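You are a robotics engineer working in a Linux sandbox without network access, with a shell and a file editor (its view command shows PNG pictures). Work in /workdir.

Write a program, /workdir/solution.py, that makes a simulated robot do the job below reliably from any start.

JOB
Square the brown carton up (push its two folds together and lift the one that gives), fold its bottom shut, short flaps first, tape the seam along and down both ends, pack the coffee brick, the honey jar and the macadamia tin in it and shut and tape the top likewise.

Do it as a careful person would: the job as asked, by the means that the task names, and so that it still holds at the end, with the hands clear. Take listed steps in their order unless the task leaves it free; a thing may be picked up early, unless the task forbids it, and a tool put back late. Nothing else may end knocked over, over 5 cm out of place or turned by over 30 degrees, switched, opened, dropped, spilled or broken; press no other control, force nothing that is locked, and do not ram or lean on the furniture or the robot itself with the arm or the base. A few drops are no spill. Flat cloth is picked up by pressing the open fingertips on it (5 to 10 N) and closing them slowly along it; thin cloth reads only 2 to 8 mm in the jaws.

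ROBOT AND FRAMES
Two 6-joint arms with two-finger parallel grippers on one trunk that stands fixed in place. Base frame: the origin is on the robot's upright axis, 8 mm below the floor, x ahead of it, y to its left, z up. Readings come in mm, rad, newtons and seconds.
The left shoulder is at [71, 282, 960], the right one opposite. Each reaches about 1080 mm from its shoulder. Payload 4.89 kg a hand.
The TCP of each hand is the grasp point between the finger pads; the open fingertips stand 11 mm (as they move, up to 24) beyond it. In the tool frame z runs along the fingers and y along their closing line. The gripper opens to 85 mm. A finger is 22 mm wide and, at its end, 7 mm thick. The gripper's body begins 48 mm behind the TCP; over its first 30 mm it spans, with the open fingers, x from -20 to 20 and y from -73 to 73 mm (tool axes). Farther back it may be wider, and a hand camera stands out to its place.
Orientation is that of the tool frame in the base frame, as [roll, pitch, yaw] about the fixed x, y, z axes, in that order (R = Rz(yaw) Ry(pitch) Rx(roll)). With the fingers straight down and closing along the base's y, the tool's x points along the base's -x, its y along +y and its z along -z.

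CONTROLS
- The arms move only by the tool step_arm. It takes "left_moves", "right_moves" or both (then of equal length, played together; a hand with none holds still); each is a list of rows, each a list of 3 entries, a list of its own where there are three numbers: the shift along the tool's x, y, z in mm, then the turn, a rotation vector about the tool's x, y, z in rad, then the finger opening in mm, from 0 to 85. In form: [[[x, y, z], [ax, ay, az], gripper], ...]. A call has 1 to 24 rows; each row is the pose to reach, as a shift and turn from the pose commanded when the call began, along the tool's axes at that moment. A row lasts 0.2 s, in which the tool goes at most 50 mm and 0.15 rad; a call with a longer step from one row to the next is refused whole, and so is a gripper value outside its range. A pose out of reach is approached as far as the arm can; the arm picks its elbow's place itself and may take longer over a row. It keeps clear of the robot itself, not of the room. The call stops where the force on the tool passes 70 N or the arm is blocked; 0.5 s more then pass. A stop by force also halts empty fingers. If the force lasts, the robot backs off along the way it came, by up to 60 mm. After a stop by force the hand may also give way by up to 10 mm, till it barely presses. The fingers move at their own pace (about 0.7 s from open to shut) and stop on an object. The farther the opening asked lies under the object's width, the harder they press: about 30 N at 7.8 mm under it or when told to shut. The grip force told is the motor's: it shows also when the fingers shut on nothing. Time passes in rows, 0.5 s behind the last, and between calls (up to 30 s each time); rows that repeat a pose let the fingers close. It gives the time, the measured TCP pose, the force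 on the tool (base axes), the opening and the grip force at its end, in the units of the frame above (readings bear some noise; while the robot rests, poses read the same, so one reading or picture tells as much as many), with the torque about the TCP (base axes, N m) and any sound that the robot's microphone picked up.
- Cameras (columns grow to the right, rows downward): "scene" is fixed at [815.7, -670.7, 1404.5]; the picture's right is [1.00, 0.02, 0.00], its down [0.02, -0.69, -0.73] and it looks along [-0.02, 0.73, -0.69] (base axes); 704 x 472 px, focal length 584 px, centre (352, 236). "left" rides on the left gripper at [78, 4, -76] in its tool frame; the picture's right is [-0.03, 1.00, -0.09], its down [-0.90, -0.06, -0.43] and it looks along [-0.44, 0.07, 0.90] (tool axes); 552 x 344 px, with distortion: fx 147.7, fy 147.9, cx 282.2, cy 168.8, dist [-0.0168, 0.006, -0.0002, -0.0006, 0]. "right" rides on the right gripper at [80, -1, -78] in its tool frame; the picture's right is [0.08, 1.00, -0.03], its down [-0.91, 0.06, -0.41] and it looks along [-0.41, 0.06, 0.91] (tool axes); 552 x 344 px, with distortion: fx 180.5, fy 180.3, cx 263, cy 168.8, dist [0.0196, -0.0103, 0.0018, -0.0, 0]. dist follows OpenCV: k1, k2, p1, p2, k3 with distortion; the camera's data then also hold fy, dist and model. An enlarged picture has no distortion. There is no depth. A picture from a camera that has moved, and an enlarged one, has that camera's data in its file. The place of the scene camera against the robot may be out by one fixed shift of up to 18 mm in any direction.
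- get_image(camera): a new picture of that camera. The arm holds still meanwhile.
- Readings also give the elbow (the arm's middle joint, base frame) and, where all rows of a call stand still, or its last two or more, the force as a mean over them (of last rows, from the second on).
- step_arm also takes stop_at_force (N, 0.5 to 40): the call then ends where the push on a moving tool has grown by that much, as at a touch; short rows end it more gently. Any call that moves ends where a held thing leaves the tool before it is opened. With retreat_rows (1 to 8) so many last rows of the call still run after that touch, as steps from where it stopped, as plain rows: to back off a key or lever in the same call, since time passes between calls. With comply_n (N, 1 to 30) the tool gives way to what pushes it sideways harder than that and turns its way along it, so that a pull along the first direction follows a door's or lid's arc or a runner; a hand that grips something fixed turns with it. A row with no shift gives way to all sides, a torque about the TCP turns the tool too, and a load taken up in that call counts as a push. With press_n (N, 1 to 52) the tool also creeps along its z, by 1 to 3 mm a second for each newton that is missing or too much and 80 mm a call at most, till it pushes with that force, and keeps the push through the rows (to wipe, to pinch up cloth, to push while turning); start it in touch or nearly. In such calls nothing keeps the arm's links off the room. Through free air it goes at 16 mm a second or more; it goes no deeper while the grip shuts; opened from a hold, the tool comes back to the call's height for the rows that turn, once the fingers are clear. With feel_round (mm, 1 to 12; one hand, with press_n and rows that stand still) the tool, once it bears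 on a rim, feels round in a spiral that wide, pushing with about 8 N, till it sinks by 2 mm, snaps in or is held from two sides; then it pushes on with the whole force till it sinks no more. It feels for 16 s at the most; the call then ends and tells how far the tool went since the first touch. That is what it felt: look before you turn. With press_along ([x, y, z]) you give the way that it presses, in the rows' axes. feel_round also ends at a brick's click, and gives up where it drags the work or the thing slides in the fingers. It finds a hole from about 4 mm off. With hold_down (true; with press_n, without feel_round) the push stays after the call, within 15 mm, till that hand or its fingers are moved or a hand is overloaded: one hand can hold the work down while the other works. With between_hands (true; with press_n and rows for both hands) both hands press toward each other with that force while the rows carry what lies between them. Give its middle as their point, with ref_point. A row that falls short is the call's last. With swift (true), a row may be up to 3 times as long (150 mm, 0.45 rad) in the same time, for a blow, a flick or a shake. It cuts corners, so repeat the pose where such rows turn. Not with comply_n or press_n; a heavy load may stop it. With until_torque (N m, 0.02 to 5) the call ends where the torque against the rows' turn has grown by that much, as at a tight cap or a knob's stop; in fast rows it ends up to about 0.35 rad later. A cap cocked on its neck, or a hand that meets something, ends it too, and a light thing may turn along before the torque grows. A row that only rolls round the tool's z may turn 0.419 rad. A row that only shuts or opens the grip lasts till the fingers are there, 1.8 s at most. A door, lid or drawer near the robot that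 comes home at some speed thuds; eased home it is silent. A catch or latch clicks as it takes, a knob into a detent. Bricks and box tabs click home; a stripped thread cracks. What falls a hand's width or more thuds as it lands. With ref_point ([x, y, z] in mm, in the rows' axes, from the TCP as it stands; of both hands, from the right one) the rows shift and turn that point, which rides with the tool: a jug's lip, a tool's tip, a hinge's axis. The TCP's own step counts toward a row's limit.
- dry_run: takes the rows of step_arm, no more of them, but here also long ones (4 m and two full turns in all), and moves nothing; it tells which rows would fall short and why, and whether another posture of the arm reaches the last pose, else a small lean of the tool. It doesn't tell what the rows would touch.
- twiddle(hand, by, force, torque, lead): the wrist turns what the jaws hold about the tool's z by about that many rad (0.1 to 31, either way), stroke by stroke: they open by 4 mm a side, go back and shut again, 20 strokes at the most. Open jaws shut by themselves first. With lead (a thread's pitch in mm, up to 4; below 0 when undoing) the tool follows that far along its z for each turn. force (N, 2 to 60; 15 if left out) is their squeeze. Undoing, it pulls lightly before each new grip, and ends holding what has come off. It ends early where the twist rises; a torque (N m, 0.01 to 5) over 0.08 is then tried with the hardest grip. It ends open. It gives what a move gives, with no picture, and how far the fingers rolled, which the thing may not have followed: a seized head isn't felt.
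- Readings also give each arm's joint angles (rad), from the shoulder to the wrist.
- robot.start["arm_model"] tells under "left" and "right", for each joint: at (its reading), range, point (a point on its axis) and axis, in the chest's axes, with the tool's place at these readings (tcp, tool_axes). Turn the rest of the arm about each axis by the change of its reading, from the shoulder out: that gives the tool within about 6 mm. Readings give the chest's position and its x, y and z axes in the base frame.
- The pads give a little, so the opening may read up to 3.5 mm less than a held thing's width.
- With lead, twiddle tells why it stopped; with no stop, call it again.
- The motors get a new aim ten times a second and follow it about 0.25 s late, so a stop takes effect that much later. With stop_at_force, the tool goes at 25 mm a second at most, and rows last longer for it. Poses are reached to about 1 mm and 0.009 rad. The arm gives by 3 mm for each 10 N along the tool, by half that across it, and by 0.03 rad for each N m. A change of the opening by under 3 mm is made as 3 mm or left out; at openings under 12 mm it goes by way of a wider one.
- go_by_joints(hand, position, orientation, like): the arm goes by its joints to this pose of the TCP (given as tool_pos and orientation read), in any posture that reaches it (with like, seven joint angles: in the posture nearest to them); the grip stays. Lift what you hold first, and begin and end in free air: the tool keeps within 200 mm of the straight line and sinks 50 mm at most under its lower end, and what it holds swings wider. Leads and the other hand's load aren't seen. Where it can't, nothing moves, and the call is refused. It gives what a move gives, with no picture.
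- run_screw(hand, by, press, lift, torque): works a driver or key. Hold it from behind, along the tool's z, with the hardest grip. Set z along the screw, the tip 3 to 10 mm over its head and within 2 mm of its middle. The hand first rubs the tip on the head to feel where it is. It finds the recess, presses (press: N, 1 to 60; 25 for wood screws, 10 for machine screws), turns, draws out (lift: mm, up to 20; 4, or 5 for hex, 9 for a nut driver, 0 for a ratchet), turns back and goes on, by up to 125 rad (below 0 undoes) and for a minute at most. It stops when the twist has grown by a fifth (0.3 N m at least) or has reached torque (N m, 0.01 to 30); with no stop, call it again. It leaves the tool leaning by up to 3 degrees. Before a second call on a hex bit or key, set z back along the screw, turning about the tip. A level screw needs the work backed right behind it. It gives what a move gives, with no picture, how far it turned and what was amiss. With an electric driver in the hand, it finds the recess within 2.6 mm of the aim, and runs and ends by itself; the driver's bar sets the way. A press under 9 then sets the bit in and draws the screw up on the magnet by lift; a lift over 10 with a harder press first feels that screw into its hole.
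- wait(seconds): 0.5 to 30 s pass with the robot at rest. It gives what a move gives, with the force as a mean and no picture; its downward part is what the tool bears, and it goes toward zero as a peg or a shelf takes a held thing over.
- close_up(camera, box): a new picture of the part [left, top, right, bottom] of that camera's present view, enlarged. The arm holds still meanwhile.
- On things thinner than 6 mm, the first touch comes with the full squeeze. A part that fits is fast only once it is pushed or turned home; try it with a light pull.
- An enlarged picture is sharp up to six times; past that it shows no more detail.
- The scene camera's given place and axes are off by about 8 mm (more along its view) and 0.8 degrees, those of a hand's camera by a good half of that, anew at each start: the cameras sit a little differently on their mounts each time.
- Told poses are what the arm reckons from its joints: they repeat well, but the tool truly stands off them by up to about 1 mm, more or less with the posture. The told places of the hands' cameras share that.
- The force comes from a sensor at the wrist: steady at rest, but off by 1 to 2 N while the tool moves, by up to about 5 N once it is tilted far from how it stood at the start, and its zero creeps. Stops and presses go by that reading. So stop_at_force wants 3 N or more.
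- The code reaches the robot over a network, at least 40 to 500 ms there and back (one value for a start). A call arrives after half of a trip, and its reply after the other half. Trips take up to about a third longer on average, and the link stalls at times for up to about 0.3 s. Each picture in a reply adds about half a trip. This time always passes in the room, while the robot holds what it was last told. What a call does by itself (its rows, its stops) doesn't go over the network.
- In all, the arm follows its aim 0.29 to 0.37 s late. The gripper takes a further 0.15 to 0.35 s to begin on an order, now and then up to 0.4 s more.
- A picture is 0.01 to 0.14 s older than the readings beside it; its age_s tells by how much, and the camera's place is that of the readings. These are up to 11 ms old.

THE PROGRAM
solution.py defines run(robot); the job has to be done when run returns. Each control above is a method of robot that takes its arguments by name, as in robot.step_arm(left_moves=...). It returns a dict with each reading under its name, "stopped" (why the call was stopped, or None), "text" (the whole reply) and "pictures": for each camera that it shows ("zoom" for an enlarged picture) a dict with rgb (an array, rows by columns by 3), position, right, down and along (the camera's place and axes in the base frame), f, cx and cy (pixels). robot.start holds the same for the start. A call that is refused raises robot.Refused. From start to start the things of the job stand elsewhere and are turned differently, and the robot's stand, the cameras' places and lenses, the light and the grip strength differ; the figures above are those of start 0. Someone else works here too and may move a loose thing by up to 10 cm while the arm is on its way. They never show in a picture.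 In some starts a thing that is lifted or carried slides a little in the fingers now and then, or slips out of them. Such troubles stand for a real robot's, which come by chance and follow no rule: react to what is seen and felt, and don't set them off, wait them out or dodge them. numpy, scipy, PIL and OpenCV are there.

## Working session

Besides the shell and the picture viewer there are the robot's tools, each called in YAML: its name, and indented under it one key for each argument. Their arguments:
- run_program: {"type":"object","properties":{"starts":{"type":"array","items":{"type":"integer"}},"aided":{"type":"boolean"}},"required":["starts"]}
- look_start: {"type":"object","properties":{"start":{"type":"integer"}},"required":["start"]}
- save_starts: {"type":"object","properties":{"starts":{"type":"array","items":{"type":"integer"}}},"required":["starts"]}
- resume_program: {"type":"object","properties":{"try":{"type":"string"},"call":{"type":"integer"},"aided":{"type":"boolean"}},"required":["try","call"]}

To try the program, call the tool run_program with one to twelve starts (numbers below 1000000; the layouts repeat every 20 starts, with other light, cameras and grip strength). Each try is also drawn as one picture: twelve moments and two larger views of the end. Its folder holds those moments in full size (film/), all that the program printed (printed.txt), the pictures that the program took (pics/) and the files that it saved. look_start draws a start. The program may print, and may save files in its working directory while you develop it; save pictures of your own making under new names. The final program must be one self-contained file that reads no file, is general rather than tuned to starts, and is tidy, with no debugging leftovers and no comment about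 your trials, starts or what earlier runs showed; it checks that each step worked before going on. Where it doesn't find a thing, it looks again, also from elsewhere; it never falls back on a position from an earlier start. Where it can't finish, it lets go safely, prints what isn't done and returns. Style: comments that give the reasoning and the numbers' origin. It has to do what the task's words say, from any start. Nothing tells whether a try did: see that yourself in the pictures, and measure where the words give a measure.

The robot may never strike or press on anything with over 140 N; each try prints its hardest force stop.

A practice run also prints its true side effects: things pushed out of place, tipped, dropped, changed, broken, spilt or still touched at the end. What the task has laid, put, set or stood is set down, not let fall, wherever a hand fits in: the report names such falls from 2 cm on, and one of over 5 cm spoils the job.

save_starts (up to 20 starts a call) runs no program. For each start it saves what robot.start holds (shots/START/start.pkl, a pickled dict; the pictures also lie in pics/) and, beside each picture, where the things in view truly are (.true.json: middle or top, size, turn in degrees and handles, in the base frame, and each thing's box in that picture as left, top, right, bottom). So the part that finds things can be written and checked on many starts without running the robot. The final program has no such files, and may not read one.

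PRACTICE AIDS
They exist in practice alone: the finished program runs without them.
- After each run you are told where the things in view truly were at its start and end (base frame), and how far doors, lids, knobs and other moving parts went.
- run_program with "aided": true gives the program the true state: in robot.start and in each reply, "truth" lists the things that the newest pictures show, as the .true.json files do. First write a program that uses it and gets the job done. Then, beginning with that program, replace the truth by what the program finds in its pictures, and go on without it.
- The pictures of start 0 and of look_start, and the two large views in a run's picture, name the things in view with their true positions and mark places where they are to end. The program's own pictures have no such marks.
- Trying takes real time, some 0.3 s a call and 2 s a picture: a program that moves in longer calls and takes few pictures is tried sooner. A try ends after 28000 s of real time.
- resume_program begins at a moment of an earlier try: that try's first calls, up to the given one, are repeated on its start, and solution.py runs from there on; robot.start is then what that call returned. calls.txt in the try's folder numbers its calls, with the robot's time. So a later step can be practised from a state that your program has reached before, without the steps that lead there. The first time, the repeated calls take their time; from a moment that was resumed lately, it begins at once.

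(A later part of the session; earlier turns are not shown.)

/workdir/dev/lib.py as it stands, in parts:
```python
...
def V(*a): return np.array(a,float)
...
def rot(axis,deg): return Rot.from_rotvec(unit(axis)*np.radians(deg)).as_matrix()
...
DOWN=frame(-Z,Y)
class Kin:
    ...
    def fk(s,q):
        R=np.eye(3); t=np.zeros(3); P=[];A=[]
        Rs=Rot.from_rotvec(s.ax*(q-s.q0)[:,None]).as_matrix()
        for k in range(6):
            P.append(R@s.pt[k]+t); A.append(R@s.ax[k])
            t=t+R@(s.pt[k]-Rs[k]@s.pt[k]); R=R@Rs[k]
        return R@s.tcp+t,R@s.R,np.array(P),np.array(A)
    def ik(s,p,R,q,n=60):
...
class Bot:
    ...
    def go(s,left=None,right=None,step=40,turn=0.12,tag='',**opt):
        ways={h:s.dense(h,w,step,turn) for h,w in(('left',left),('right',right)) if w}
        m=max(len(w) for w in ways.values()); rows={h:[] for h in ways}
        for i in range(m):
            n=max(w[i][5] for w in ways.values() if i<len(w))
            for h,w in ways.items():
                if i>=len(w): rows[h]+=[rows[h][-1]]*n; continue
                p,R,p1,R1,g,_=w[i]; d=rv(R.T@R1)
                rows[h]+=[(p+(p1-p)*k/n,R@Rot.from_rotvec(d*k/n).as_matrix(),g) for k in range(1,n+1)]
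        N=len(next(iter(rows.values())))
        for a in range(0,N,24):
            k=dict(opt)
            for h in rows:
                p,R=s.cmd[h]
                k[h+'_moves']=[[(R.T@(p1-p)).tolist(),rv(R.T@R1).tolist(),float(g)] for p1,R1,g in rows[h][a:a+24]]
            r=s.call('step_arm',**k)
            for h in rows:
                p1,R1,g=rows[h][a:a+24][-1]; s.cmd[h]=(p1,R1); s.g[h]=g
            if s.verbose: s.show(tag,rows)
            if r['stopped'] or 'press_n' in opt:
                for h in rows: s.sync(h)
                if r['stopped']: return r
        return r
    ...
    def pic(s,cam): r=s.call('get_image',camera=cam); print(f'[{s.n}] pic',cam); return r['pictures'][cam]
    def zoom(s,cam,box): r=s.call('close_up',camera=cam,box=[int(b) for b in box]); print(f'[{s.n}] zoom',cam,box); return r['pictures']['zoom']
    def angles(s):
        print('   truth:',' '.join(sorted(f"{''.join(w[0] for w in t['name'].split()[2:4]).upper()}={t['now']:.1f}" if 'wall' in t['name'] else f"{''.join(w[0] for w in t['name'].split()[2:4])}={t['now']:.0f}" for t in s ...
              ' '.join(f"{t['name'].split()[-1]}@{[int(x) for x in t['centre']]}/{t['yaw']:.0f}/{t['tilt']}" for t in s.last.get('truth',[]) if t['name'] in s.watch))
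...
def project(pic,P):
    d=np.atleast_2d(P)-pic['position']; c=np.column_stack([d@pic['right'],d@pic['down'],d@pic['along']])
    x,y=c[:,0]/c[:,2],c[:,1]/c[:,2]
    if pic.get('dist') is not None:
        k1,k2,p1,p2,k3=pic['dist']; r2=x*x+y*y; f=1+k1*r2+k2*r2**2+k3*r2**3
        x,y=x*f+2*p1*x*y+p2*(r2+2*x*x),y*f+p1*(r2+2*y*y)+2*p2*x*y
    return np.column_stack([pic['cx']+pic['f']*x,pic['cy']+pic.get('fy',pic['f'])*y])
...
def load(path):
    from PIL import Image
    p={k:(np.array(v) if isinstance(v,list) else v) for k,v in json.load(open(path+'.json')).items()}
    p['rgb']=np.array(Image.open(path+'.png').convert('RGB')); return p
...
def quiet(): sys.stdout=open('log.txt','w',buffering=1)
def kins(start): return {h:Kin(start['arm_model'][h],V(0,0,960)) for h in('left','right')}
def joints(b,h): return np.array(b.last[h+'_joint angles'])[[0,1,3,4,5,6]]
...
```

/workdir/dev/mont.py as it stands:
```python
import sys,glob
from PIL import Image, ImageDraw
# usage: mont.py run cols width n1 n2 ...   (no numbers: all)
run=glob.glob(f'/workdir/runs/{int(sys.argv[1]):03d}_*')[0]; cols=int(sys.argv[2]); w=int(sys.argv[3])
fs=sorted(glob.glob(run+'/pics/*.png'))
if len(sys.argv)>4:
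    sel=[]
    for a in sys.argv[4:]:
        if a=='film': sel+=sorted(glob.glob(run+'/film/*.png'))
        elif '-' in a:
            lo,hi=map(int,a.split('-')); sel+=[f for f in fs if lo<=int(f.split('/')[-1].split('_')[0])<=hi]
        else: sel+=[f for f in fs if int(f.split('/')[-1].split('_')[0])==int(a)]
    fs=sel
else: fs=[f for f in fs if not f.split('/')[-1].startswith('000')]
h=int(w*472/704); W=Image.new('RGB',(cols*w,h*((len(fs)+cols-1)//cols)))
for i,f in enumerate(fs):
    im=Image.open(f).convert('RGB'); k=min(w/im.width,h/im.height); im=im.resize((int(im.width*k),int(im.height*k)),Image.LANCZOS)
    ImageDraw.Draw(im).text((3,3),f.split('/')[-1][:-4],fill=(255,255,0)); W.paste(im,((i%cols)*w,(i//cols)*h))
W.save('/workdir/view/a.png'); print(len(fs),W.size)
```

```bash
cd /workdir; cat runs/011*/log.txt | grep -v zoom | sed 's/truth:.*gun@/gun@/'; python3 dev/mont.py 11 3 470
```

```text
[1] t=2.8  |L p=[829.6 -44.6 934.2] e=[-5.7  5.5  2.2] a=0.003 F=[-0.1  0.   0. ] g=0.0/15.8 |R p=[ 882.4 -569.6  880.4] e=[ -0.4  -0.3 119.4] a=0.006 F=[ 1.1  0.  -0.5] g=55.2/0.1 TXT left hand out of reach, approached as far as the arm can: row 10 (row 10: joint 3 at its end (1 is at the shoulder); short by 9.0 mm and 0.0 rad)
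[2] t=5.5  |R p=[ 882.4 -569.2  880.2] e=[ -0.4   0.1 119.2] a=0.003 F=[0.5 0.5 0.2] g=0.0/16.6
[3] pic right
   gun@[920, -537, 761]/17/0
[4] t=7.4  |R p=[ 882.3 -569.   900.7] e=[ -0.5   0.3 119.7] a=0.003 F=[ 0.6  0.4 -1. ] g=0.0/16.4
   gun@[920, -537, 761]/17/0
[5] t=10.2  |R p=[ 782.8 -569.3 1110.5] e=[ -0.   -0.  119.5] a=0.002 F=[ 0.4 -0.3 -1.1] g=0.0/16.4
   truth: BW=178.0 LW=2.0 RW=2.0 bb=0 bt=0 fb=0 ft=0 lb=0 lt=0 rb=-0 rt=-0 
[6] pic right
[7] t=16.1  |R p=[ 837.2 -410.3 1133.3] e=[ -1.1  -0.3 120.3] a=0.004 F=[-3.7 -3.2  0.1] g=0.0/16.5
[8] t=18.2  |R p=[ 849.6 -377.5 1137.3] e=[ -2.5  -7.3 118.8] a=0.108 F=[-3.3 -2.5 -0.5] g=0.0/16.5 TXT right hand out of reach, approached as far as the arm can: row 6 (row 6: joint 6 at its end (1 is at the shoulder); short by 7.0 mm and 0.105 rad)
   truth: BW=178.0 LW=2.0 RW=2.0 bb=0 bt=0 fb=0 ft=0 lb=0 lt=0 rb=-0 rt=-0 
[9] t=19.9  |L p=[829.3 -29.5 784.9] e=[-5.3  5.6  2.9] a=0.003 F=[ 0.8 -0.3 -0.1] g=0.0/15.8
[10] t=22.1  |L p=[829.2 -29.7 764.1] e=[-5.4  5.4 22.1] a=0.005 F=[-0.5 -0.7  2.5] g=0.0/16.2 STOP stopped in row 7 (left hand): the force on the tool changed by as much as was asked; the commanded pose now li
[11] t=23.1  |L p=[829.3 -29.6 763.5] e=[0.1 0.1 3.4] a=0.002 F=[-2.3 -0.1  9.1] g=0.0/15.7
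[12] t=24.6  |R p=[ 848.7 -372.2 1077.7] e=[ -3.4  -2.  119.2] a=0.108 F=[-3.6 -3.1  0.4] g=0.0/16.7
[13] pic right
[14] pic scene
   truth: BW=178.0 LW=2.0 RW=2.0 bb=0 bt=0 fb=0 ft=0 lb=0 lt=0 rb=-0 rt=-0 
[15] t=27.9  |R p=[ 848.2 -369.5 1048.2] e=[ -3.9   0.7 119.7] a=0.107 F=[-3.4 -2.4 -0.4] g=0.0/16.6
[16] pic right
[17] t=29.2  |R p=[ 848.1 -369.3 1046.2] e=[ -4.    0.9 119.2] a=0.108 F=[-3.5 -1.9 -0.4] g=0.0/16.3
[18] t=31.1  |R p=[ 848.7 -344.9 1048.1] e=[ -2.1   0.3 121.1] a=0.108 F=[-2.8 -3.  -0.8] g=0.0/16.6
   truth: BW=178.0 LW=2.0 RW=2.0 bb=0 bt=0 fb=0 ft=0 lb=0 lt=0 rb=-0 rt=-0 
[19] t=32.9  |R p=[ 849.1 -319.7 1051.3] e=[ -0.4   0.5 124.3] a=0.107 F=[-3.2 -3.3 -0.4] g=0.0/16.7
   truth: BW=178.0 LW=2.0 RW=2.0 bb=0 bt=0 fb=0 ft=0 lb=0 lt=0 rb=-0 rt=-0 
[20] t=34.8  |R p=[ 849.7 -295.1 1052.9] e=[  1.5   0.2 125.9] a=0.108 F=[-3.4 -3.2 -0.6] g=0.0/16.8
   truth: BW=178.0 LW=2.0 RW=2.0 bb=0 bt=0 fb=0 ft=0 lb=0 lt=0 rb=-0 rt=-0 
[21] t=36.6  |R p=[ 850.  -269.8 1054.9] e=[  3.1   0.5 127.9] a=0.107 F=[-3.6 -3.2  0.4] g=0.0/16.6
   truth: BW=178.0 LW=2.0 RW=2.0 bb=0 bt=0 fb=0 ft=0 lb=0 lt=0 rb=-0 rt=-0 
[22] pic right
[23] pic scene
[24] t=39.6  |R p=[ 850.3 -247.3 1081.9] e=[  4.7  -2.  129.9] a=0.108 F=[-2.7 -3.1 -1. ] g=0.0/17.1
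   truth: BW=178.0 LW=2.0 RW=2.0 bb=0 bt=0 fb=0 ft=0 lb=0 lt=0 rb=-0 rt=-0 
[25] pic right
[26] pic scene
9 (1410, 945)
```

View /workdir/view/a.png

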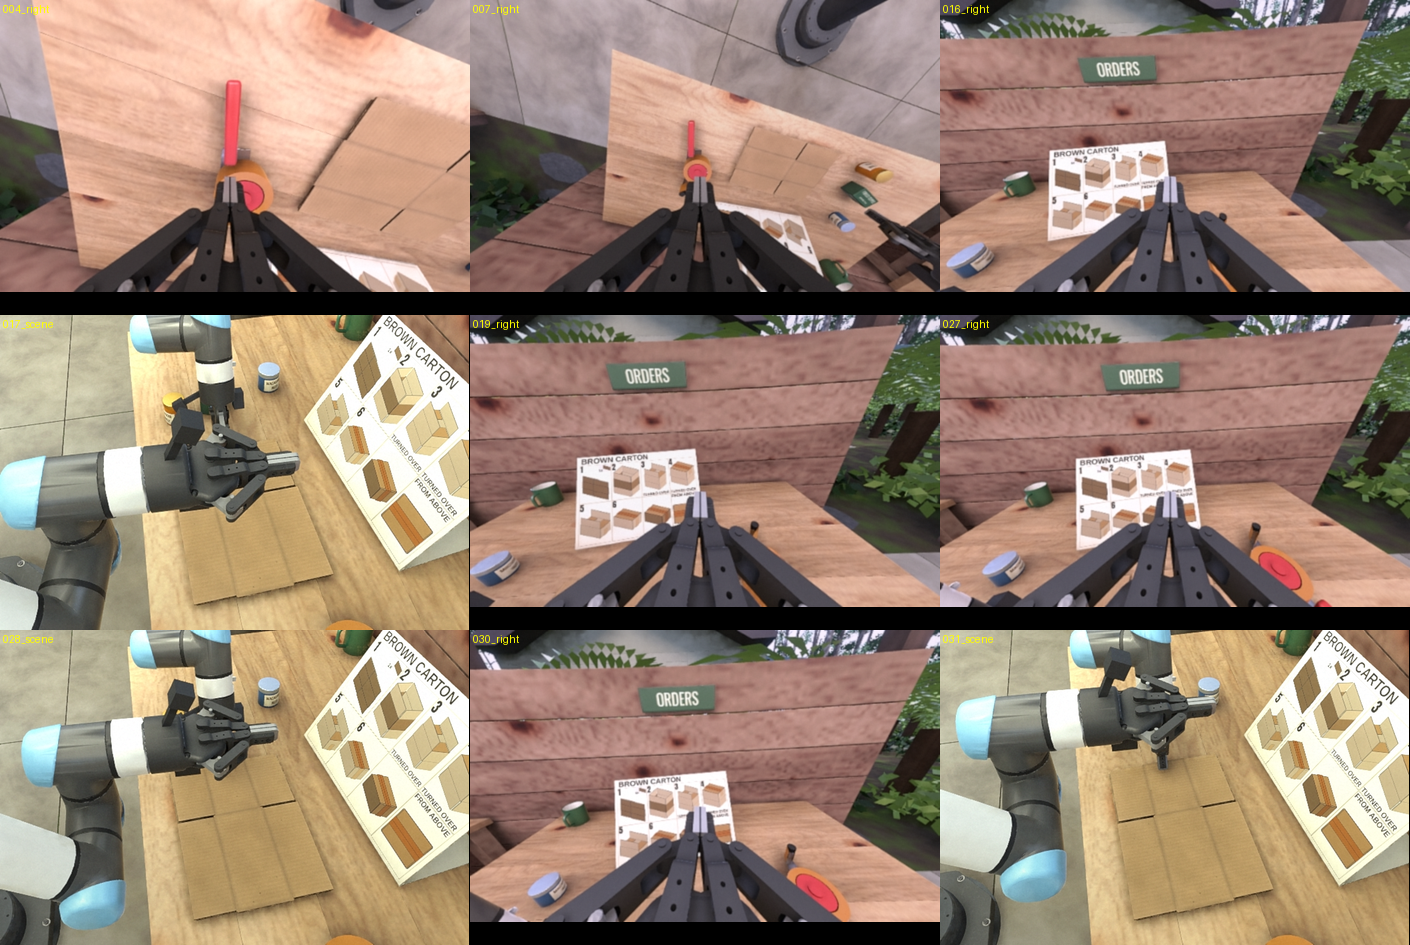

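```bash
cd /workdir
python3 - <<'E'
s=open('dev/lib.py').read()
s=s.replace("""            if r['stopped'] or 'press_n' in opt:""","""            if 'out of reach' in r['text']: raise RuntimeError(r['text'][-400:])
            if r['stopped'] or 'press_n' in opt:""")
s+='''
NOM=V(0,0.3,1.4,1.7,1.571,0)
def solve(K,p,R,seed=None):
    best=None
    for s in ([seed] if seed is not None else [NOM+V(0,0,0,a,0,c) for a in(0,1.2) for c in(0,2,-2)]):
        q,e=K.ik(p,R,s,100)
        if e<0.3 and (best is None or abs(q[5])<abs(best[5])-0.01): best=q
    return best
def travel(b,K,h,p,R,g=None,seed=None,**k):
    q0=joints(b,h); q1=solve(K,p,R,seed)
    if q1 is None: raise RuntimeError('no ik %s'%p)
    p0,R0=b.cmd[h]; n=int(np.abs(q1-q0).max()/0.1)+2; way=[]; f0=K.fk(q0)[0]
    for t in np.linspace(0,1,n)[1:]:
        a,Ra,_,_=K.fk(q0+(q1-q0)*t); way.append((p0+(p-p0)*t,Ra,g))
    way[-1]=(p,R,g); print('travel',h,np.degrees(q1))
    return b.go(**{h:way},**k)
'''
open('dev/lib.py','w').write(s)
E
cat > solution.py <<'E'
import sys; sys.path.insert(0,'/workdir/dev')
from lib import *
def run(robot):
    quiet()
    b=Bot(robot); b.watch=['red tape gun']; zt=732; K=kins(robot.start)
    u=rot(Z,-87)@X; v=np.cross(Z,u); O=V(839,-120,zt); Rc=np.column_stack([v,-u,Z]); P=lambda a,bb,h: O+a*u+bb*v+h*Z
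    G=V(920,-537,761); Rg=rot(Z,17); grip=V(-45,-20,0); H=rot(Z,180)@DOWN
    p=G+Rg@grip; R=Rg@H
    travel(b,K['right'],'right',p+120*Z,R,55)
    b.go(right=[(p,R,55)])
    b.go(right=[(p,R,0)]*5); b.pic('right'); b.angles()
    b.go(right=[(p+20*Z,R,0)],step=5); b.angles()
    b.go(right=[(p+230*Z+V(-100,0,0),R,0)],step=25); b.angles(); b.pic('right')
    def gun(roller,psi):
        x=-u*np.sin(np.radians(psi))-Z*np.cos(np.radians(psi)); z=-v; Rg=np.column_stack([x,np.cross(z,x),z])
        return roller-Rg@(V(141.5,-50.5,0)-grip),Rg@H,0
    travel(b,K['right'],'right',*gun(P(220,0,100),0)); b.angles()
    RL=rot(X,-30)@DOWN
    b.go(left=[(P(-85,0,150),RL,0),(P(-85,0,50),RL,0)]); b.go(left=[(P(-85,0,10),None,0)],stop_at_force=10,step=5)
    b.go(left=[(b.cmd['left'][0]-4*Z,)])
    b.go(right=[gun(P(220,0,50),0)],step=25,turn=0.1); b.pic('right'); b.pic('scene'); b.angles()
    b.go(right=[gun(P(220,0,10),0)],step=3,stop_at_force=5); b.pic('right')
    b.go(right=[(b.cmd['right'][0]-1.5*Z,)])
    for k in range(4):
        b.go(right=[(b.cmd['right'][0]-25*u,)],step=5); b.angles()
    b.pic('right'); b.pic('scene')
    b.go(right=[(b.cmd['right'][0]-25*u+25*Z,)],step=5); b.angles()
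    b.pic('right'); b.pic('scene')
E
```

```text
(no output)
```

run_program:
  starts: [11]
  aided: true

```text
start 11: the program ran to its end; ended at 53 s after 29 calls; force stops 0; side effects: farm carton left is still touched; farm gun is still touched; picture: runs/012_start11/film.png
truly, at the start (base frame, mm): brown carton middle [839.0, -120.0, 734.0], turned -87.0 degrees; coffee brick middle [837.0, 145.0, 757.0], turned 69.0 degrees; brown carton inside top [794.0, -122.0, 811.0], turned -87.0 degrees; honey jar middle [736.0, 98.0, 765.0], turned -69.0 degrees; macadamia tin middle [984.0, 182.0, 761.0], turned 29.0 degrees; brown carton back bottom flap middle [758.0, -274.0, 743.0], turned to 0.0 degrees (shut 90.0, open 0.0); brown carton right bottom flap middle [764.0, -304.0, 737.0], turned to -0.0 degrees (shut 90.0, open 0.0); brown carton back wall middle [847.0, -270.0, 743.0], turned to 178.0 degrees (shut 90.0, open 0.0); brown carton front bottom flap middle [750.0, -125.0, 734.0], turned to 0.0 degrees (shut 90.0, open 0.0); brown carton right wall middle [848.0, -300.0, 737.0], turned to 2.0 degrees (shut 90.0, open 0.0); brown carton left bottom flap middle [753.0, -94.0, 740.0], turned to 0.0 degrees (shut 90.0, open 0.0); brown carton left wall middle [837.0, -90.0, 740.0], turned to 2.0 degrees (shut 90.0, open 0.0); brown carton right top flap middle [933.0, -295.0, 737.0], turned to -0.0 degrees (shut 90.0, open 0.0); brown carton back top flap middle [936.0, -265.0, 743.0], turned to 0.0 degrees (shut 90.0, open 0.0)
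truly, at the end (base frame, mm): brown carton middle [839.0, -120.0, 734.0], turned -87.0 degrees; coffee brick middle [837.0, 145.0, 757.0], turned 69.0 degrees; brown carton inside top [795.0, -122.0, 811.0], turned -87.0 degrees; honey jar middle [736.0, 98.0, 765.0], turned -69.0 degrees; macadamia tin middle [984.0, 182.0, 761.0], turned 29.0 degrees; brown carton left wall middle [838.0, -90.0, 740.0], turned to 2.0 degrees (shut 90.0, open 0.0); red tape gun middle [872.0, -261.0, 904.0], turned 3.0 degrees; brown carton left bottom flap middle [753.0, -94.0, 740.0], turned to 0.0 degrees (shut 90.0, open 0.0); brown carton left top flap middle [923.0, -86.0, 740.0], turned to 0.0 degrees (shut 90.0, open 0.0); brown carton front bottom flap middle [751.0, -125.0, 734.0], turned to 0.0 degrees (shut 90.0, open 0.0); brown carton front top flap middle [928.0, -116.0, 734.0], turned to 0.0 degrees (shut 90.0, open 0.0); brown carton back wall middle [847.0, -270.0, 743.0], turned to 178.0 degrees (shut 90.0, open 0.0); brown carton right wall middle [849.0, -300.0, 737.0], turned to 2.0 degrees (shut 90.0, open 0.0); brown carton back top flap middle [936.0, -265.0, 743.0], turned to 0.5 degrees (shut 90.0, open 0.0); brown carton back bottom flap middle [758.0, -274.0, 743.0], turned to 0.0 degrees (shut 90.0, open 0.0); brown carton right top flap middle [933.0, -296.0, 737.0], turned to -0.1 degrees (shut 90.0, open 0.0)
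truly, parts that move: brown carton back bottom flap turns from 90 (shut) to 0 (open) degrees: 0 at the start, 0 to 0 on the way, 0 at the end; brown carton right bottom flap turns from 90 (shut) to 0 (open) degrees: -0 at the start, -0 to -0 on the way, -0 at the end; brown carton back wall turns from 90 (shut) to 0 (open) degrees: 178 at the start, 178 to 178 on the way, 178 at the end; brown carton front bottom flap turns from 90 (shut) to 0 (open) degrees: 0 at the start, 0 to 0 on the way, 0 at the end; brown carton right wall turns from 90 (shut) to 0 (open) degrees: 2 at the start, 2 to 2 on the way, 2 at the end; brown carton left bottom flap turns from 90 (shut) to 0 (open) degrees: 0 at the start, 0 to 0 on the way, 0 at the end; brown carton left wall turns from 90 (shut) to 0 (open) degrees: 2 at the start, 2 to 2 on the way, 2 at the end; brown carton right top flap turns from 90 (shut) to 0 (open) degrees: -0 at the start, -0.1 to -0 on the way, -0.1 at the end
```

```bash
cd /workdir; cat runs/012*/log.txt | grep -v zoom | sed 's/truth:.*gun@/gun@/'; python3 dev/mont.py 12 3 470
```

```text
travel right [-19.5  53.9  49.  102.9  90.  143.5]
[1] t=5.6  |R p=[ 860.5 -550.4  890.5] e=[ 0.1 -0.1  0.3] a=0.005 F=[-0.2  0.6 -0.5] g=55.2/0.1
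[2] t=6.9  |R p=[ 882.6 -569.   880.7] e=[-0.2  0.3 -0.3] a=0.004 F=[ 0.2  0.8 -0.1] g=55.2/0.1
[3] t=8.3  |R p=[ 883.3 -569.2  761.2] e=[0.5 0.1 0.2] a=0.002 F=[ 0.6  0.4 -0.3] g=55.2/0.0
[4] t=10.8  |R p=[ 883.1 -568.9  761. ] e=[0.3 0.4 0. ] a=0.001 F=[0.2 1.1 0. ] g=21.9/21.9
[5] pic right
   gun@[921, -538, 761]/18/0
[6] t=12.7  |R p=[ 882.7 -569.5  780.5] e=[-0.1 -0.2 -0.5] a=0.007 F=[ 0.9  0.3 -3.9] g=21.9/21.7
   gun@[922, -539, 776]/17/6
[7] t=15.5  |R p=[ 782.7 -569.8  990.4] e=[-0.1 -0.5 -0.6] a=0.008 F=[ 0.4  0.  -4.3] g=21.9/21.1
   gun@[826, -538, 965]/17/34
[8] pic right
travel right [-10.2  48.1  98.  236.1  76.8  -0. ]
[9] t=21.4  |R p=[ 815.6 -473.8 1003.5] e=[-0.5 -0.1 -0.7] a=0.006 F=[-2.7 -1.4 -3.2] g=21.9/21.7
[10] t=27.1  |R p=[ 848.7 -378.  1016.5] e=[-0.6  0.1 -0.9] a=0.005 F=[-3.2 -2.5 -4.7] g=21.9/21.8
[11] t=28.3  |R p=[ 852.2 -370.  1018. ] e=[ 0.1  0.2 -0.5] a=0.000 F=[-3.4 -2.9 -4.4] g=21.9/21.9
   gun@[878, -386, 967]/3/123
[12] t=31.8  |L p=[834.7 -36.  782.5] e=[ 0.1 -0.9  0.5] a=0.003 F=[0.3 0.3 0.1] g=0.0/12.8
[13] t=33.8  |L p=[834.8 -36.  763.4] e=[ 0.2 -0.9 21.4] a=0.004 F=[-0.8  0.9  2.8] g=0.0/12.4 STOP stopped in row 7 (left hand): the force on the tool changed by as much as was asked; the commanded pose now li
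[14] t=34.9  |L p=[834.7 -36.  762.5] e=[-0.1  0.   3.1] a=0.003 F=[-2.4  1.6  8.3] g=0.0/13.3
[15] t=36.1  |R p=[ 851.9 -370.3  967.7] e=[-0.2 -0.1 -0.8] a=0.004 F=[-2.9 -2.2 -3.4] g=21.9/21.6
[16] pic right
[17] pic scene
   gun@[878, -386, 917]/3/124
[18] t=40.4  |R p=[ 851.5 -370.1  932.1] e=[-0.6  0.1  3.6] a=0.012 F=[-3.4 -2.2 -2. ] g=21.9/21.7 STOP stopped in row 14 (right hand): the force on the tool changed by as much as was asked; the commanded pose now 
[19] pic right
[20] t=41.7  |R p=[ 852.  -370.3  931.6] e=[ 0.5 -0.2  1. ] a=0.002 F=[-3.5 -2.3  0.8] g=21.9/21.0
[21] t=43.5  |R p=[ 850.8 -345.5  931.4] e=[ 0.6 -0.4  0.8] a=0.007 F=[-3.1 -3.7  2.3] g=21.9/21.7
   gun@[877, -361, 881]/3/125
[22] t=45.4  |R p=[ 849.2 -320.2  931.3] e=[ 0.3 -0.   0.7] a=0.009 F=[-3.1 -3.8  3. ] g=21.9/21.5
   gun@[876, -336, 881]/3/125
[23] t=47.2  |R p=[ 848.6 -295.4  931.2] e=[ 1.  -0.2  0.6] a=0.008 F=[-2.8 -3.1  2.1] g=21.9/21.5
   gun@[875, -311, 881]/3/125
[24] t=49.1  |R p=[ 847.  -270.3  931.4] e=[ 0.7 -0.1  0.8] a=0.005 F=[-2.9 -3.8  1.2] g=21.9/22.0
   gun@[874, -286, 881]/3/125
[25] pic right
[26] pic scene
[27] t=52.0  |R p=[ 846.4 -245.2  954.9] e=[ 1.4  0.1 -0.7] a=0.013 F=[-3.  -3.5 -5.1] g=21.9/21.6
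   gun@[872, -261, 904]/3/124
[28] pic right
[29] pic scene
9 (1410, 945)
```

View /workdir/view/a.png

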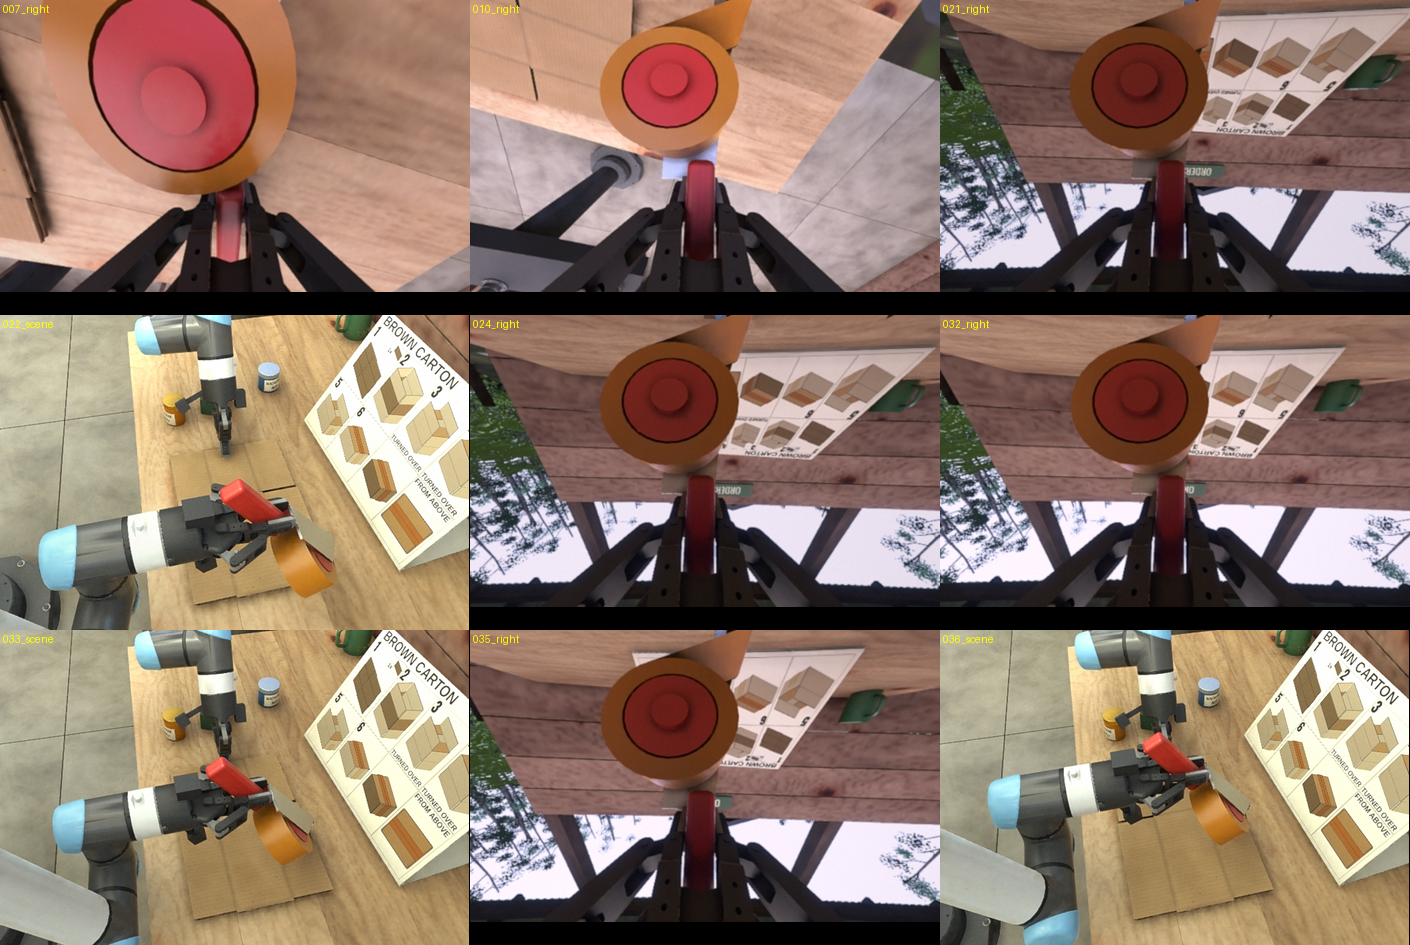

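```bash
cd /workdir
cat > solution.py <<'E'
import sys; sys.path.insert(0,'/workdir/dev')
from lib import *
def run(robot):
    quiet()
    b=Bot(robot); b.watch=['red tape gun']; zt=732; K=kins(robot.start)
    G=V(920,-537,761); Rg=rot(Z,17); grip=V(-52,-20,0); H=rot(Y,-45)@rot(Z,180)@DOWN
    p=G+Rg@grip; R=Rg@H; print(R)
    travel(b,K['right'],'right',p+120*Z,R,55)
    b.go(right=[(p+30*Z,R,55)]); b.pic('right'); b.angles()
    b.go(right=[(p,R,55)],step=5,stop_at_force=6)
    b.go(right=[(None,R,0)]*5); b.pic('right'); b.angles()
    for dz in(5,15,40,100,200):
        b.go(right=[(p+dz*Z,R,0)],step=10); b.angles(); print(b.last['right_torque'])
    b.pic('right'); b.angles()
    b.go(left=[(V(760,-100,1000),rot(X,-55)@rot(Z,90)@DOWN,85)],right=[(V(760,-420,960),R,0)]); b.angles()
    p0=robot.start['pictures']['left']
    im=b.pic('left'); c=project(im,V(760,-420,980))[0]; k=p0['f']*0.4
    b.zoom('left',[max(0,c[0]-k*1.6),max(0,c[1]-k),min(552,c[0]+k*1.6),min(344,c[1]+k)])
E
```

```text
(no output)
```

run_program:
  starts: [11]
  aided: true

```text
start 11: the program ran to its end; ended at 27 s after 16 calls; force stops 0; side effects: farm gun is still touched; picture: runs/013_start11/film.png
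truly, at the start (base frame, mm): brown carton middle [839.0, -120.0, 734.0], turned -87.0 degrees; coffee brick middle [837.0, 145.0, 757.0], turned 69.0 degrees; brown carton inside top [794.0, -122.0, 811.0], turned -87.0 degrees; honey jar middle [736.0, 98.0, 765.0], turned -69.0 degrees; macadamia tin middle [984.0, 182.0, 761.0], turned 29.0 degrees; brown carton back bottom flap middle [758.0, -274.0, 743.0], turned to 0.0 degrees (shut 90.0, open 0.0); brown carton right bottom flap middle [764.0, -304.0, 737.0], turned to -0.0 degrees (shut 90.0, open 0.0); brown carton back wall middle [847.0, -270.0, 743.0], turned to 178.0 degrees (shut 90.0, open 0.0); brown carton front bottom flap middle [750.0, -125.0, 734.0], turned to 0.0 degrees (shut 90.0, open 0.0); brown carton right wall middle [848.0, -300.0, 737.0], turned to 2.0 degrees (shut 90.0, open 0.0); brown carton left bottom flap middle [753.0, -94.0, 740.0], turned to 0.0 degrees (shut 90.0, open 0.0); brown carton left wall middle [837.0, -90.0, 740.0], turned to 2.0 degrees (shut 90.0, open 0.0); brown carton right top flap middle [933.0, -295.0, 737.0], turned to -0.0 degrees (shut 90.0, open 0.0); brown carton back top flap middle [936.0, -265.0, 743.0], turned to 0.0 degrees (shut 90.0, open 0.0)
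truly, at the end (base frame, mm): coffee brick middle [837.0, 145.0, 757.0], turned 69.0 degrees; brown carton inside top [794.0, -122.0, 811.0], turned -87.0 degrees; honey jar middle [736.0, 98.0, 765.0], turned -69.0 degrees; macadamia tin middle [984.0, 182.0, 761.0], turned 29.0 degrees; red tape gun middle [805.0, -388.0, 960.0], turned 17.0 degrees; brown carton right bottom flap middle [764.0, -304.0, 737.0], turned to -0.0 degrees (shut 90.0, open 0.0); brown carton left bottom flap middle [753.0, -94.0, 740.0], turned to 0.0 degrees (shut 90.0, open 0.0); brown carton back bottom flap middle [758.0, -274.0, 743.0], turned to 0.0 degrees (shut 90.0, open 0.0); brown carton front bottom flap middle [750.0, -125.0, 734.0], turned to 0.0 degrees (shut 90.0, open 0.0); brown carton right wall middle [848.0, -300.0, 737.0], turned to 2.0 degrees (shut 90.0, open 0.0); brown carton left wall middle [837.0, -90.0, 740.0], turned to 2.0 degrees (shut 90.0, open 0.0); brown carton back wall middle [847.0, -270.0, 743.0], turned to 178.0 degrees (shut 90.0, open 0.0); brown carton left top flap middle [922.0, -86.0, 740.0], turned to 0.0 degrees (shut 90.0, open 0.0); brown carton right top flap middle [933.0, -295.0, 737.0], turned to -0.0 degrees (shut 90.0, open 0.0); brown carton front top flap middle [928.0, -115.0, 734.0], turned to 0.0 degrees (shut 90.0, open 0.0); brown carton back top flap middle [936.0, -265.0, 743.0], turned to 0.0 degrees (shut 90.0, open 0.0)
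truly, parts that move: brown carton back bottom flap turns from 90 (shut) to 0 (open) degrees: 0 at the start, 0 to 0 on the way, 0 at the end; brown carton right bottom flap turns from 90 (shut) to 0 (open) degrees: -0 at the start, -0 to -0 on the way, -0 at the end; brown carton back wall turns from 90 (shut) to 0 (open) degrees: 178 at the start, 178 to 178 on the way, 178 at the end; brown carton front bottom flap turns from 90 (shut) to 0 (open) degrees: 0 at the start, 0 to 0 on the way, 0 at the end; brown carton right wall turns from 90 (shut) to 0 (open) degrees: 2 at the start, 2 to 2 on the way, 2 at the end; brown carton left bottom flap turns from 90 (shut) to 0 (open) degrees: 0 at the start, 0 to 0 on the way, 0 at the end; brown carton left wall turns from 90 (shut) to 0 (open) degrees: 2 at the start, 2 to 2 on the way, 2 at the end; brown carton right top flap turns from 90 (shut) to 0 (open) degrees: -0 at the start, -0 to -0 on the way, -0 at the end
```

```bash
cd /workdir; cat runs/013*/log.txt | grep -v zoom | sed 's/truth:.*gun@/gun@/'; python3 dev/mont.py 13 3 470
```

```text
[[ 0.7  0.3  0.7]
 [ 0.2 -1.   0.2]
 [ 0.7 -0.  -0.7]]
travel right [-28.5  44.9  87.9 167.9  59.7 144.3]
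[1] t=5.6  |R p=[ 854.2 -552.2  890. ] e=[-0.   0.  -0.2] a=0.003 F=[-2.5 -0.2 -0.3] g=55.2/0.1
[2] t=7.0  |R p=[ 875.9 -571.8  880.5] e=[-0.2 -0.5 -0.5] a=0.004 F=[-1.9  0.   0. ] g=55.2/0.1
[3] t=8.4  |R p=[ 875.9 -571.7  790.5] e=[-0.2 -0.4 -0.5] a=0.002 F=[-1.9 -0.2  0. ] g=55.2/0.0
[4] pic right
   gun@[920, -537, 761]/17/0
[5] t=10.7  |R p=[ 875.9 -571.8  761.3] e=[-0.2 -0.5  0.3] a=0.003 F=[-1.8 -1.   0.4] g=55.2/0.0
[6] t=13.2  |R p=[ 875.8 -571.9  761.2] e=[-0.3 -0.6  0.2] a=0.003 F=[-2.5 -0.9  0.6] g=22.5/21.7
[7] pic right
   gun@[921, -539, 761]/17/0
[8] t=14.4  |R p=[ 876.2 -571.6  764. ] e=[ 0.1 -0.3 -2. ] a=0.010 F=[-1.6 -0.8 -5. ] g=22.5/21.7
   gun@[921, -539, 763]/17/0
[-0.12, -0.01, 0.01]
[9] t=15.5  |R p=[ 875.4 -571.2  775.9] e=[-0.7  0.1 -0.1] a=0.008 F=[-2.4 -1.1 -3.8] g=22.5/22.0
   gun@[921, -539, 775]/17/0
[-0.1, 0.0, 0.0]
[10] t=16.9  |R p=[ 875.7 -571.9  800.3] e=[-0.4 -0.6 -0.7] a=0.004 F=[-2.5 -0.7 -4.9] g=22.5/21.5
   gun@[921, -540, 800]/17/0
[-0.12, -0.1, -0.04]
[11] t=19.0  |R p=[ 876.  -571.8  860. ] e=[-0.1 -0.5 -1. ] a=0.004 F=[-1.4  0.  -4.3] g=22.5/21.9
   gun@[921, -539, 860]/17/0
[-0.21, 0.05, -0.08]
[12] t=21.8  |R p=[ 876.1 -571.3  960. ] e=[-0.  0. -1.] a=0.004 F=[-1.6 -0.5 -4.4] g=21.9/22.0
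   gun@[921, -539, 960]/17/0
[-0.17, 0.03, -0.04]
[13] pic right
   gun@[921, -539, 960]/17/0
[14] t=26.0  |L p=[ 759.9 -100.6 1000.1] e=[-0.1 -0.6  0.1] a=0.003 F=[-0.1  0.9 -0.1] g=85.2/0.1 |R p=[ 759.7 -420.3  959.8] e=[-0.3 -0.3 -0.2] a=0.004 F=[-2.2 -1.2 -4.3] g=21.9/21.7
   gun@[805, -388, 960]/17/0
[15] pic left
5 (1410, 630)
```

View /workdir/view/a.png

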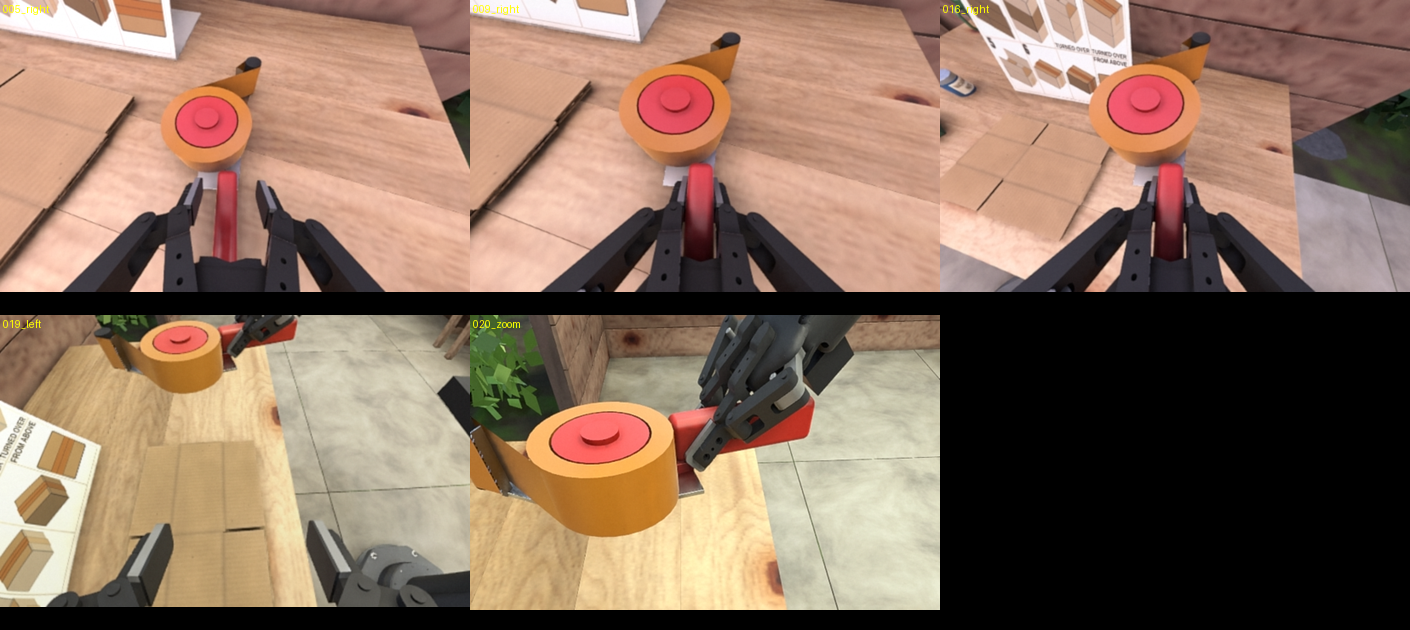

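```bash
cd /workdir
cat > solution.py <<'E'
import sys; sys.path.insert(0,'/workdir/dev')
from lib import *
def run(robot):
    quiet()
    b=Bot(robot); b.watch=['red tape gun']; zt=732; K=kins(pickle.load(open('/workdir/shots/11/start.pkl','rb'))); b.g['right']=0
    b.go(right=[(None,)])
    u=rot(Z,-87)@X; v=np.cross(Z,u); O=V(839,-120,zt); P=lambda a,bb,h: O+a*u+bb*v+h*Z
    grip=V(-52,-20,0); H=rot(Y,-45)@rot(Z,180)@DOWN
    def gun(roller,psi):
        x=-u*np.sin(np.radians(psi))-Z*np.cos(np.radians(psi)); z=-v; Rg=np.column_stack([x,np.cross(z,x),z])
        return roller-Rg@(V(141.5,-50.5,0)-grip),Rg@H,0
    RL=rot(X,-30)@DOWN
    b.go(left=[(P(-105,0,250),RL,0)])
    travel(b,K['right'],'right',*gun(P(220,0,100),0)); b.angles()
    b.go(left=[(P(-85,0,50),RL,0)]); b.go(left=[(P(-85,0,10),None,0)],stop_at_force=10,step=5)
    b.go(left=[(b.cmd['left'][0]-6*Z,)])
    b.go(right=[gun(P(220,0,40),0)],step=25,turn=0.1); b.pic('right'); b.angles()
    b.go(right=[gun(P(220,0,10),0)],step=3,stop_at_force=5)
    b.go(right=[(b.cmd['right'][0]-2*Z,)])
    for k in range(4):
        b.go(right=[(b.cmd['right'][0]-25*u,)],step=5); b.angles()
    b.pic('right'); b.zoom('scene',[280,240,520,400])
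    b.go(right=[(b.cmd['right'][0]-25*u+25*Z,)],step=5); b.angles()
    b.pic('right'); b.zoom('scene',[280,240,520,400]); b.pic('left')
E
```

```text
(no output)
```

resume_program:
  try: "013_start11"
  call: 16
  aided: true

```text
start 11: the program ran to its end; ended at 60 s after 21 calls; force stops 0; side effects: farm carton left is still touched; farm gun is still touched; picture: runs/014_start11/film.png
truly, at the start (base frame, mm): brown carton middle [839.0, -120.0, 734.0], turned -87.0 degrees; coffee brick middle [837.0, 145.0, 757.0], turned 69.0 degrees; brown carton inside top [794.0, -122.0, 811.0], turned -87.0 degrees; honey jar middle [736.0, 98.0, 765.0], turned -69.0 degrees; macadamia tin middle [984.0, 182.0, 761.0], turned 29.0 degrees; brown carton back bottom flap middle [758.0, -274.0, 743.0], turned to 0.0 degrees (shut 90.0, open 0.0); brown carton right bottom flap middle [764.0, -304.0, 737.0], turned to -0.0 degrees (shut 90.0, open 0.0); brown carton back wall middle [847.0, -270.0, 743.0], turned to 178.0 degrees (shut 90.0, open 0.0); brown carton front bottom flap middle [750.0, -125.0, 734.0], turned to 0.0 degrees (shut 90.0, open 0.0); brown carton right wall middle [848.0, -300.0, 737.0], turned to 2.0 degrees (shut 90.0, open 0.0); brown carton left bottom flap middle [753.0, -94.0, 740.0], turned to 0.0 degrees (shut 90.0, open 0.0); brown carton left wall middle [837.0, -90.0, 740.0], turned to 2.0 degrees (shut 90.0, open 0.0); brown carton right top flap middle [933.0, -295.0, 737.0], turned to -0.0 degrees (shut 90.0, open 0.0); brown carton back top flap middle [936.0, -265.0, 743.0], turned to 0.0 degrees (shut 90.0, open 0.0)
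truly, at the end (base frame, mm): brown carton middle [839.0, -120.0, 734.0], turned -87.0 degrees; coffee brick middle [837.0, 145.0, 757.0], turned 69.0 degrees; brown carton inside top [795.0, -122.0, 811.0], turned -87.0 degrees; macadamia tin middle [984.0, 182.0, 761.0], turned 29.0 degrees; brown carton left wall middle [838.0, -90.0, 740.0], turned to 2.0 degrees (shut 90.0, open 0.0); red tape gun middle [847.0, -262.0, 921.0], turned 98.0 degrees; brown carton left bottom flap middle [753.0, -94.0, 740.0], turned to 0.0 degrees (shut 90.0, open 0.0); brown carton left top flap middle [922.0, -86.0, 740.0], turned to 0.0 degrees (shut 90.0, open 0.0); brown carton front bottom flap middle [750.0, -125.0, 734.0], turned to 0.0 degrees (shut 90.0, open 0.0); brown carton front top flap middle [928.0, -115.0, 734.0], turned to 0.0 degrees (shut 90.0, open 0.0); brown carton back wall middle [847.0, -270.0, 743.0], turned to 178.0 degrees (shut 90.0, open 0.0); brown carton right wall middle [848.0, -300.0, 737.0], turned to 2.0 degrees (shut 90.0, open 0.0); brown carton back top flap middle [936.0, -265.0, 743.0], turned to 0.0 degrees (shut 90.0, open 0.0); brown carton back bottom flap middle [758.0, -274.0, 743.0], turned to 0.0 degrees (shut 90.0, open 0.0); brown carton right top flap middle [933.0, -295.0, 737.0], turned to -0.0 degrees (shut 90.0, open 0.0); brown carton right bottom flap middle [764.0, -304.0, 737.0], turned to -0.0 degrees (shut 90.0, open 0.0)
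truly, parts that move: brown carton back bottom flap turns from 90 (shut) to 0 (open) degrees: 0 at the start, 0 to 0 on the way, 0 at the end; brown carton right bottom flap turns from 90 (shut) to 0 (open) degrees: -0 at the start, -0 to -0 on the way, -0 at the end; brown carton back wall turns from 90 (shut) to 0 (open) degrees: 178 at the start, 178 to 178 on the way, 178 at the end; brown carton front bottom flap turns from 90 (shut) to 0 (open) degrees: 0 at the start, 0 to 0 on the way, 0 at the end; brown carton right wall turns from 90 (shut) to 0 (open) degrees: 2 at the start, 2 to 2 on the way, 2 at the end; brown carton left bottom flap turns from 90 (shut) to 0 (open) degrees: 0 at the start, 0 to 0 on the way, 0 at the end; brown carton left wall turns from 90 (shut) to 0 (open) degrees: 2 at the start, 2 to 2 on the way, 2 at the end; brown carton right top flap turns from 90 (shut) to 0 (open) degrees: -0 at the start, -0 to -0 on the way, -0 at the end
```

```bash
cd /workdir; cat runs/014*/log.txt | grep -v zoom | sed 's/truth:.*gun@/gun@/'; python3 dev/mont.py 14 3 470
```

```text
[1] t=27.6  |R p=[ 759.7 -420.4  960.2] e=[0. 0. 0.] a=0.000 F=[-2.1 -1.1 -4.1] g=21.9/21.5
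[2] t=31.2  |L p=[833.1 -15.2 981.8] e=[-0.4 -0.1 -0.2] a=0.005 F=[0.1 0.2 0.7] g=0.0/17.9
travel right [ -8.7  28.6  93.2 166.2  81.8  -8.3]
[3] t=37.1  |R p=[ 839.2 -377.7 1015.7] e=[ 0.3 -0.4 -0.5] a=0.005 F=[-2.9 -1.4 -4.1] g=21.9/21.8
[4] t=38.9  |R p=[ 852.2 -369.9 1025.1] e=[ 0.1  0.3 -0.4] a=0.005 F=[-2.2 -1.8 -4. ] g=21.9/21.4
   gun@[853, -387, 972]/87/90
[5] t=41.0  |L p=[834.1 -35.1 782.2] e=[-0.5  0.   0.2] a=0.005 F=[0.6 0.1 0.3] g=0.0/18.1
[6] t=43.0  |L p=[834.4 -35.1 763.3] e=[-0.2  0.  21.3] a=0.007 F=[-0.8  0.3  2.4] g=0.0/17.7 STOP stopped in row 7 (left hand): the force on the tool changed by as much as was asked; the commanded pose now li
[7] t=44.0  |L p=[834.2 -35.2 762.4] e=[-0.2 -0.1  5.1] a=0.006 F=[-0.7 -0.7 11.5] g=0.0/18.2
[8] t=45.5  |R p=[ 852.2 -370.1  965.9] e=[0.1 0.1 0.4] a=0.003 F=[-1.6 -1.3 -3. ] g=21.9/21.9
[9] pic right
   gun@[853, -387, 913]/83/90
[10] t=48.0  |R p=[ 852.4 -370.1  951.2] e=[ 0.3  0.1 15.7] a=0.005 F=[-3.  -1.  -2.5] g=21.9/21.6 STOP stopped in row 8 (right hand): the force on the tool changed by as much as was asked; the commanded pose now l
[11] t=49.0  |R p=[ 852.5 -370.2  951.1] e=[ 0.1 -0.1  1.9] a=0.002 F=[-2.4 -1.6  1.5] g=21.9/21.8
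[12] t=50.9  |R p=[ 850.7 -345.3  951.1] e=[-0.4 -0.2  1.9] a=0.001 F=[-2.3 -2.   3.4] g=21.9/22.0
   gun@[851, -362, 898]/91/90
[13] t=52.7  |R p=[ 849.2 -320.3  951.1] e=[-0.6 -0.1  1.9] a=0.001 F=[-2.  -1.7  3. ] g=21.9/21.8
   gun@[850, -337, 898]/92/90
[14] t=54.6  |R p=[ 848.1 -295.3  950.8] e=[-0.4 -0.1  1.6] a=0.001 F=[-2.3 -2.6  4. ] g=21.9/21.8
   gun@[849, -312, 898]/93/90
[15] t=56.4  |R p=[ 846.4 -270.2  951. ] e=[-0.8  0.   1.8] a=0.002 F=[-2.2 -2.   4.9] g=21.9/22.0
   gun@[847, -287, 898]/92/90
[16] pic right
[18] t=59.4  |R p=[ 846.  -245.   973.5] e=[ 0.1  0.3 -0.7] a=0.003 F=[-2.4 -1.4 -4.4] g=21.9/21.3
   gun@[847, -262, 921]/101/90
[19] pic right
[21] pic left
7 (1410, 945)
```

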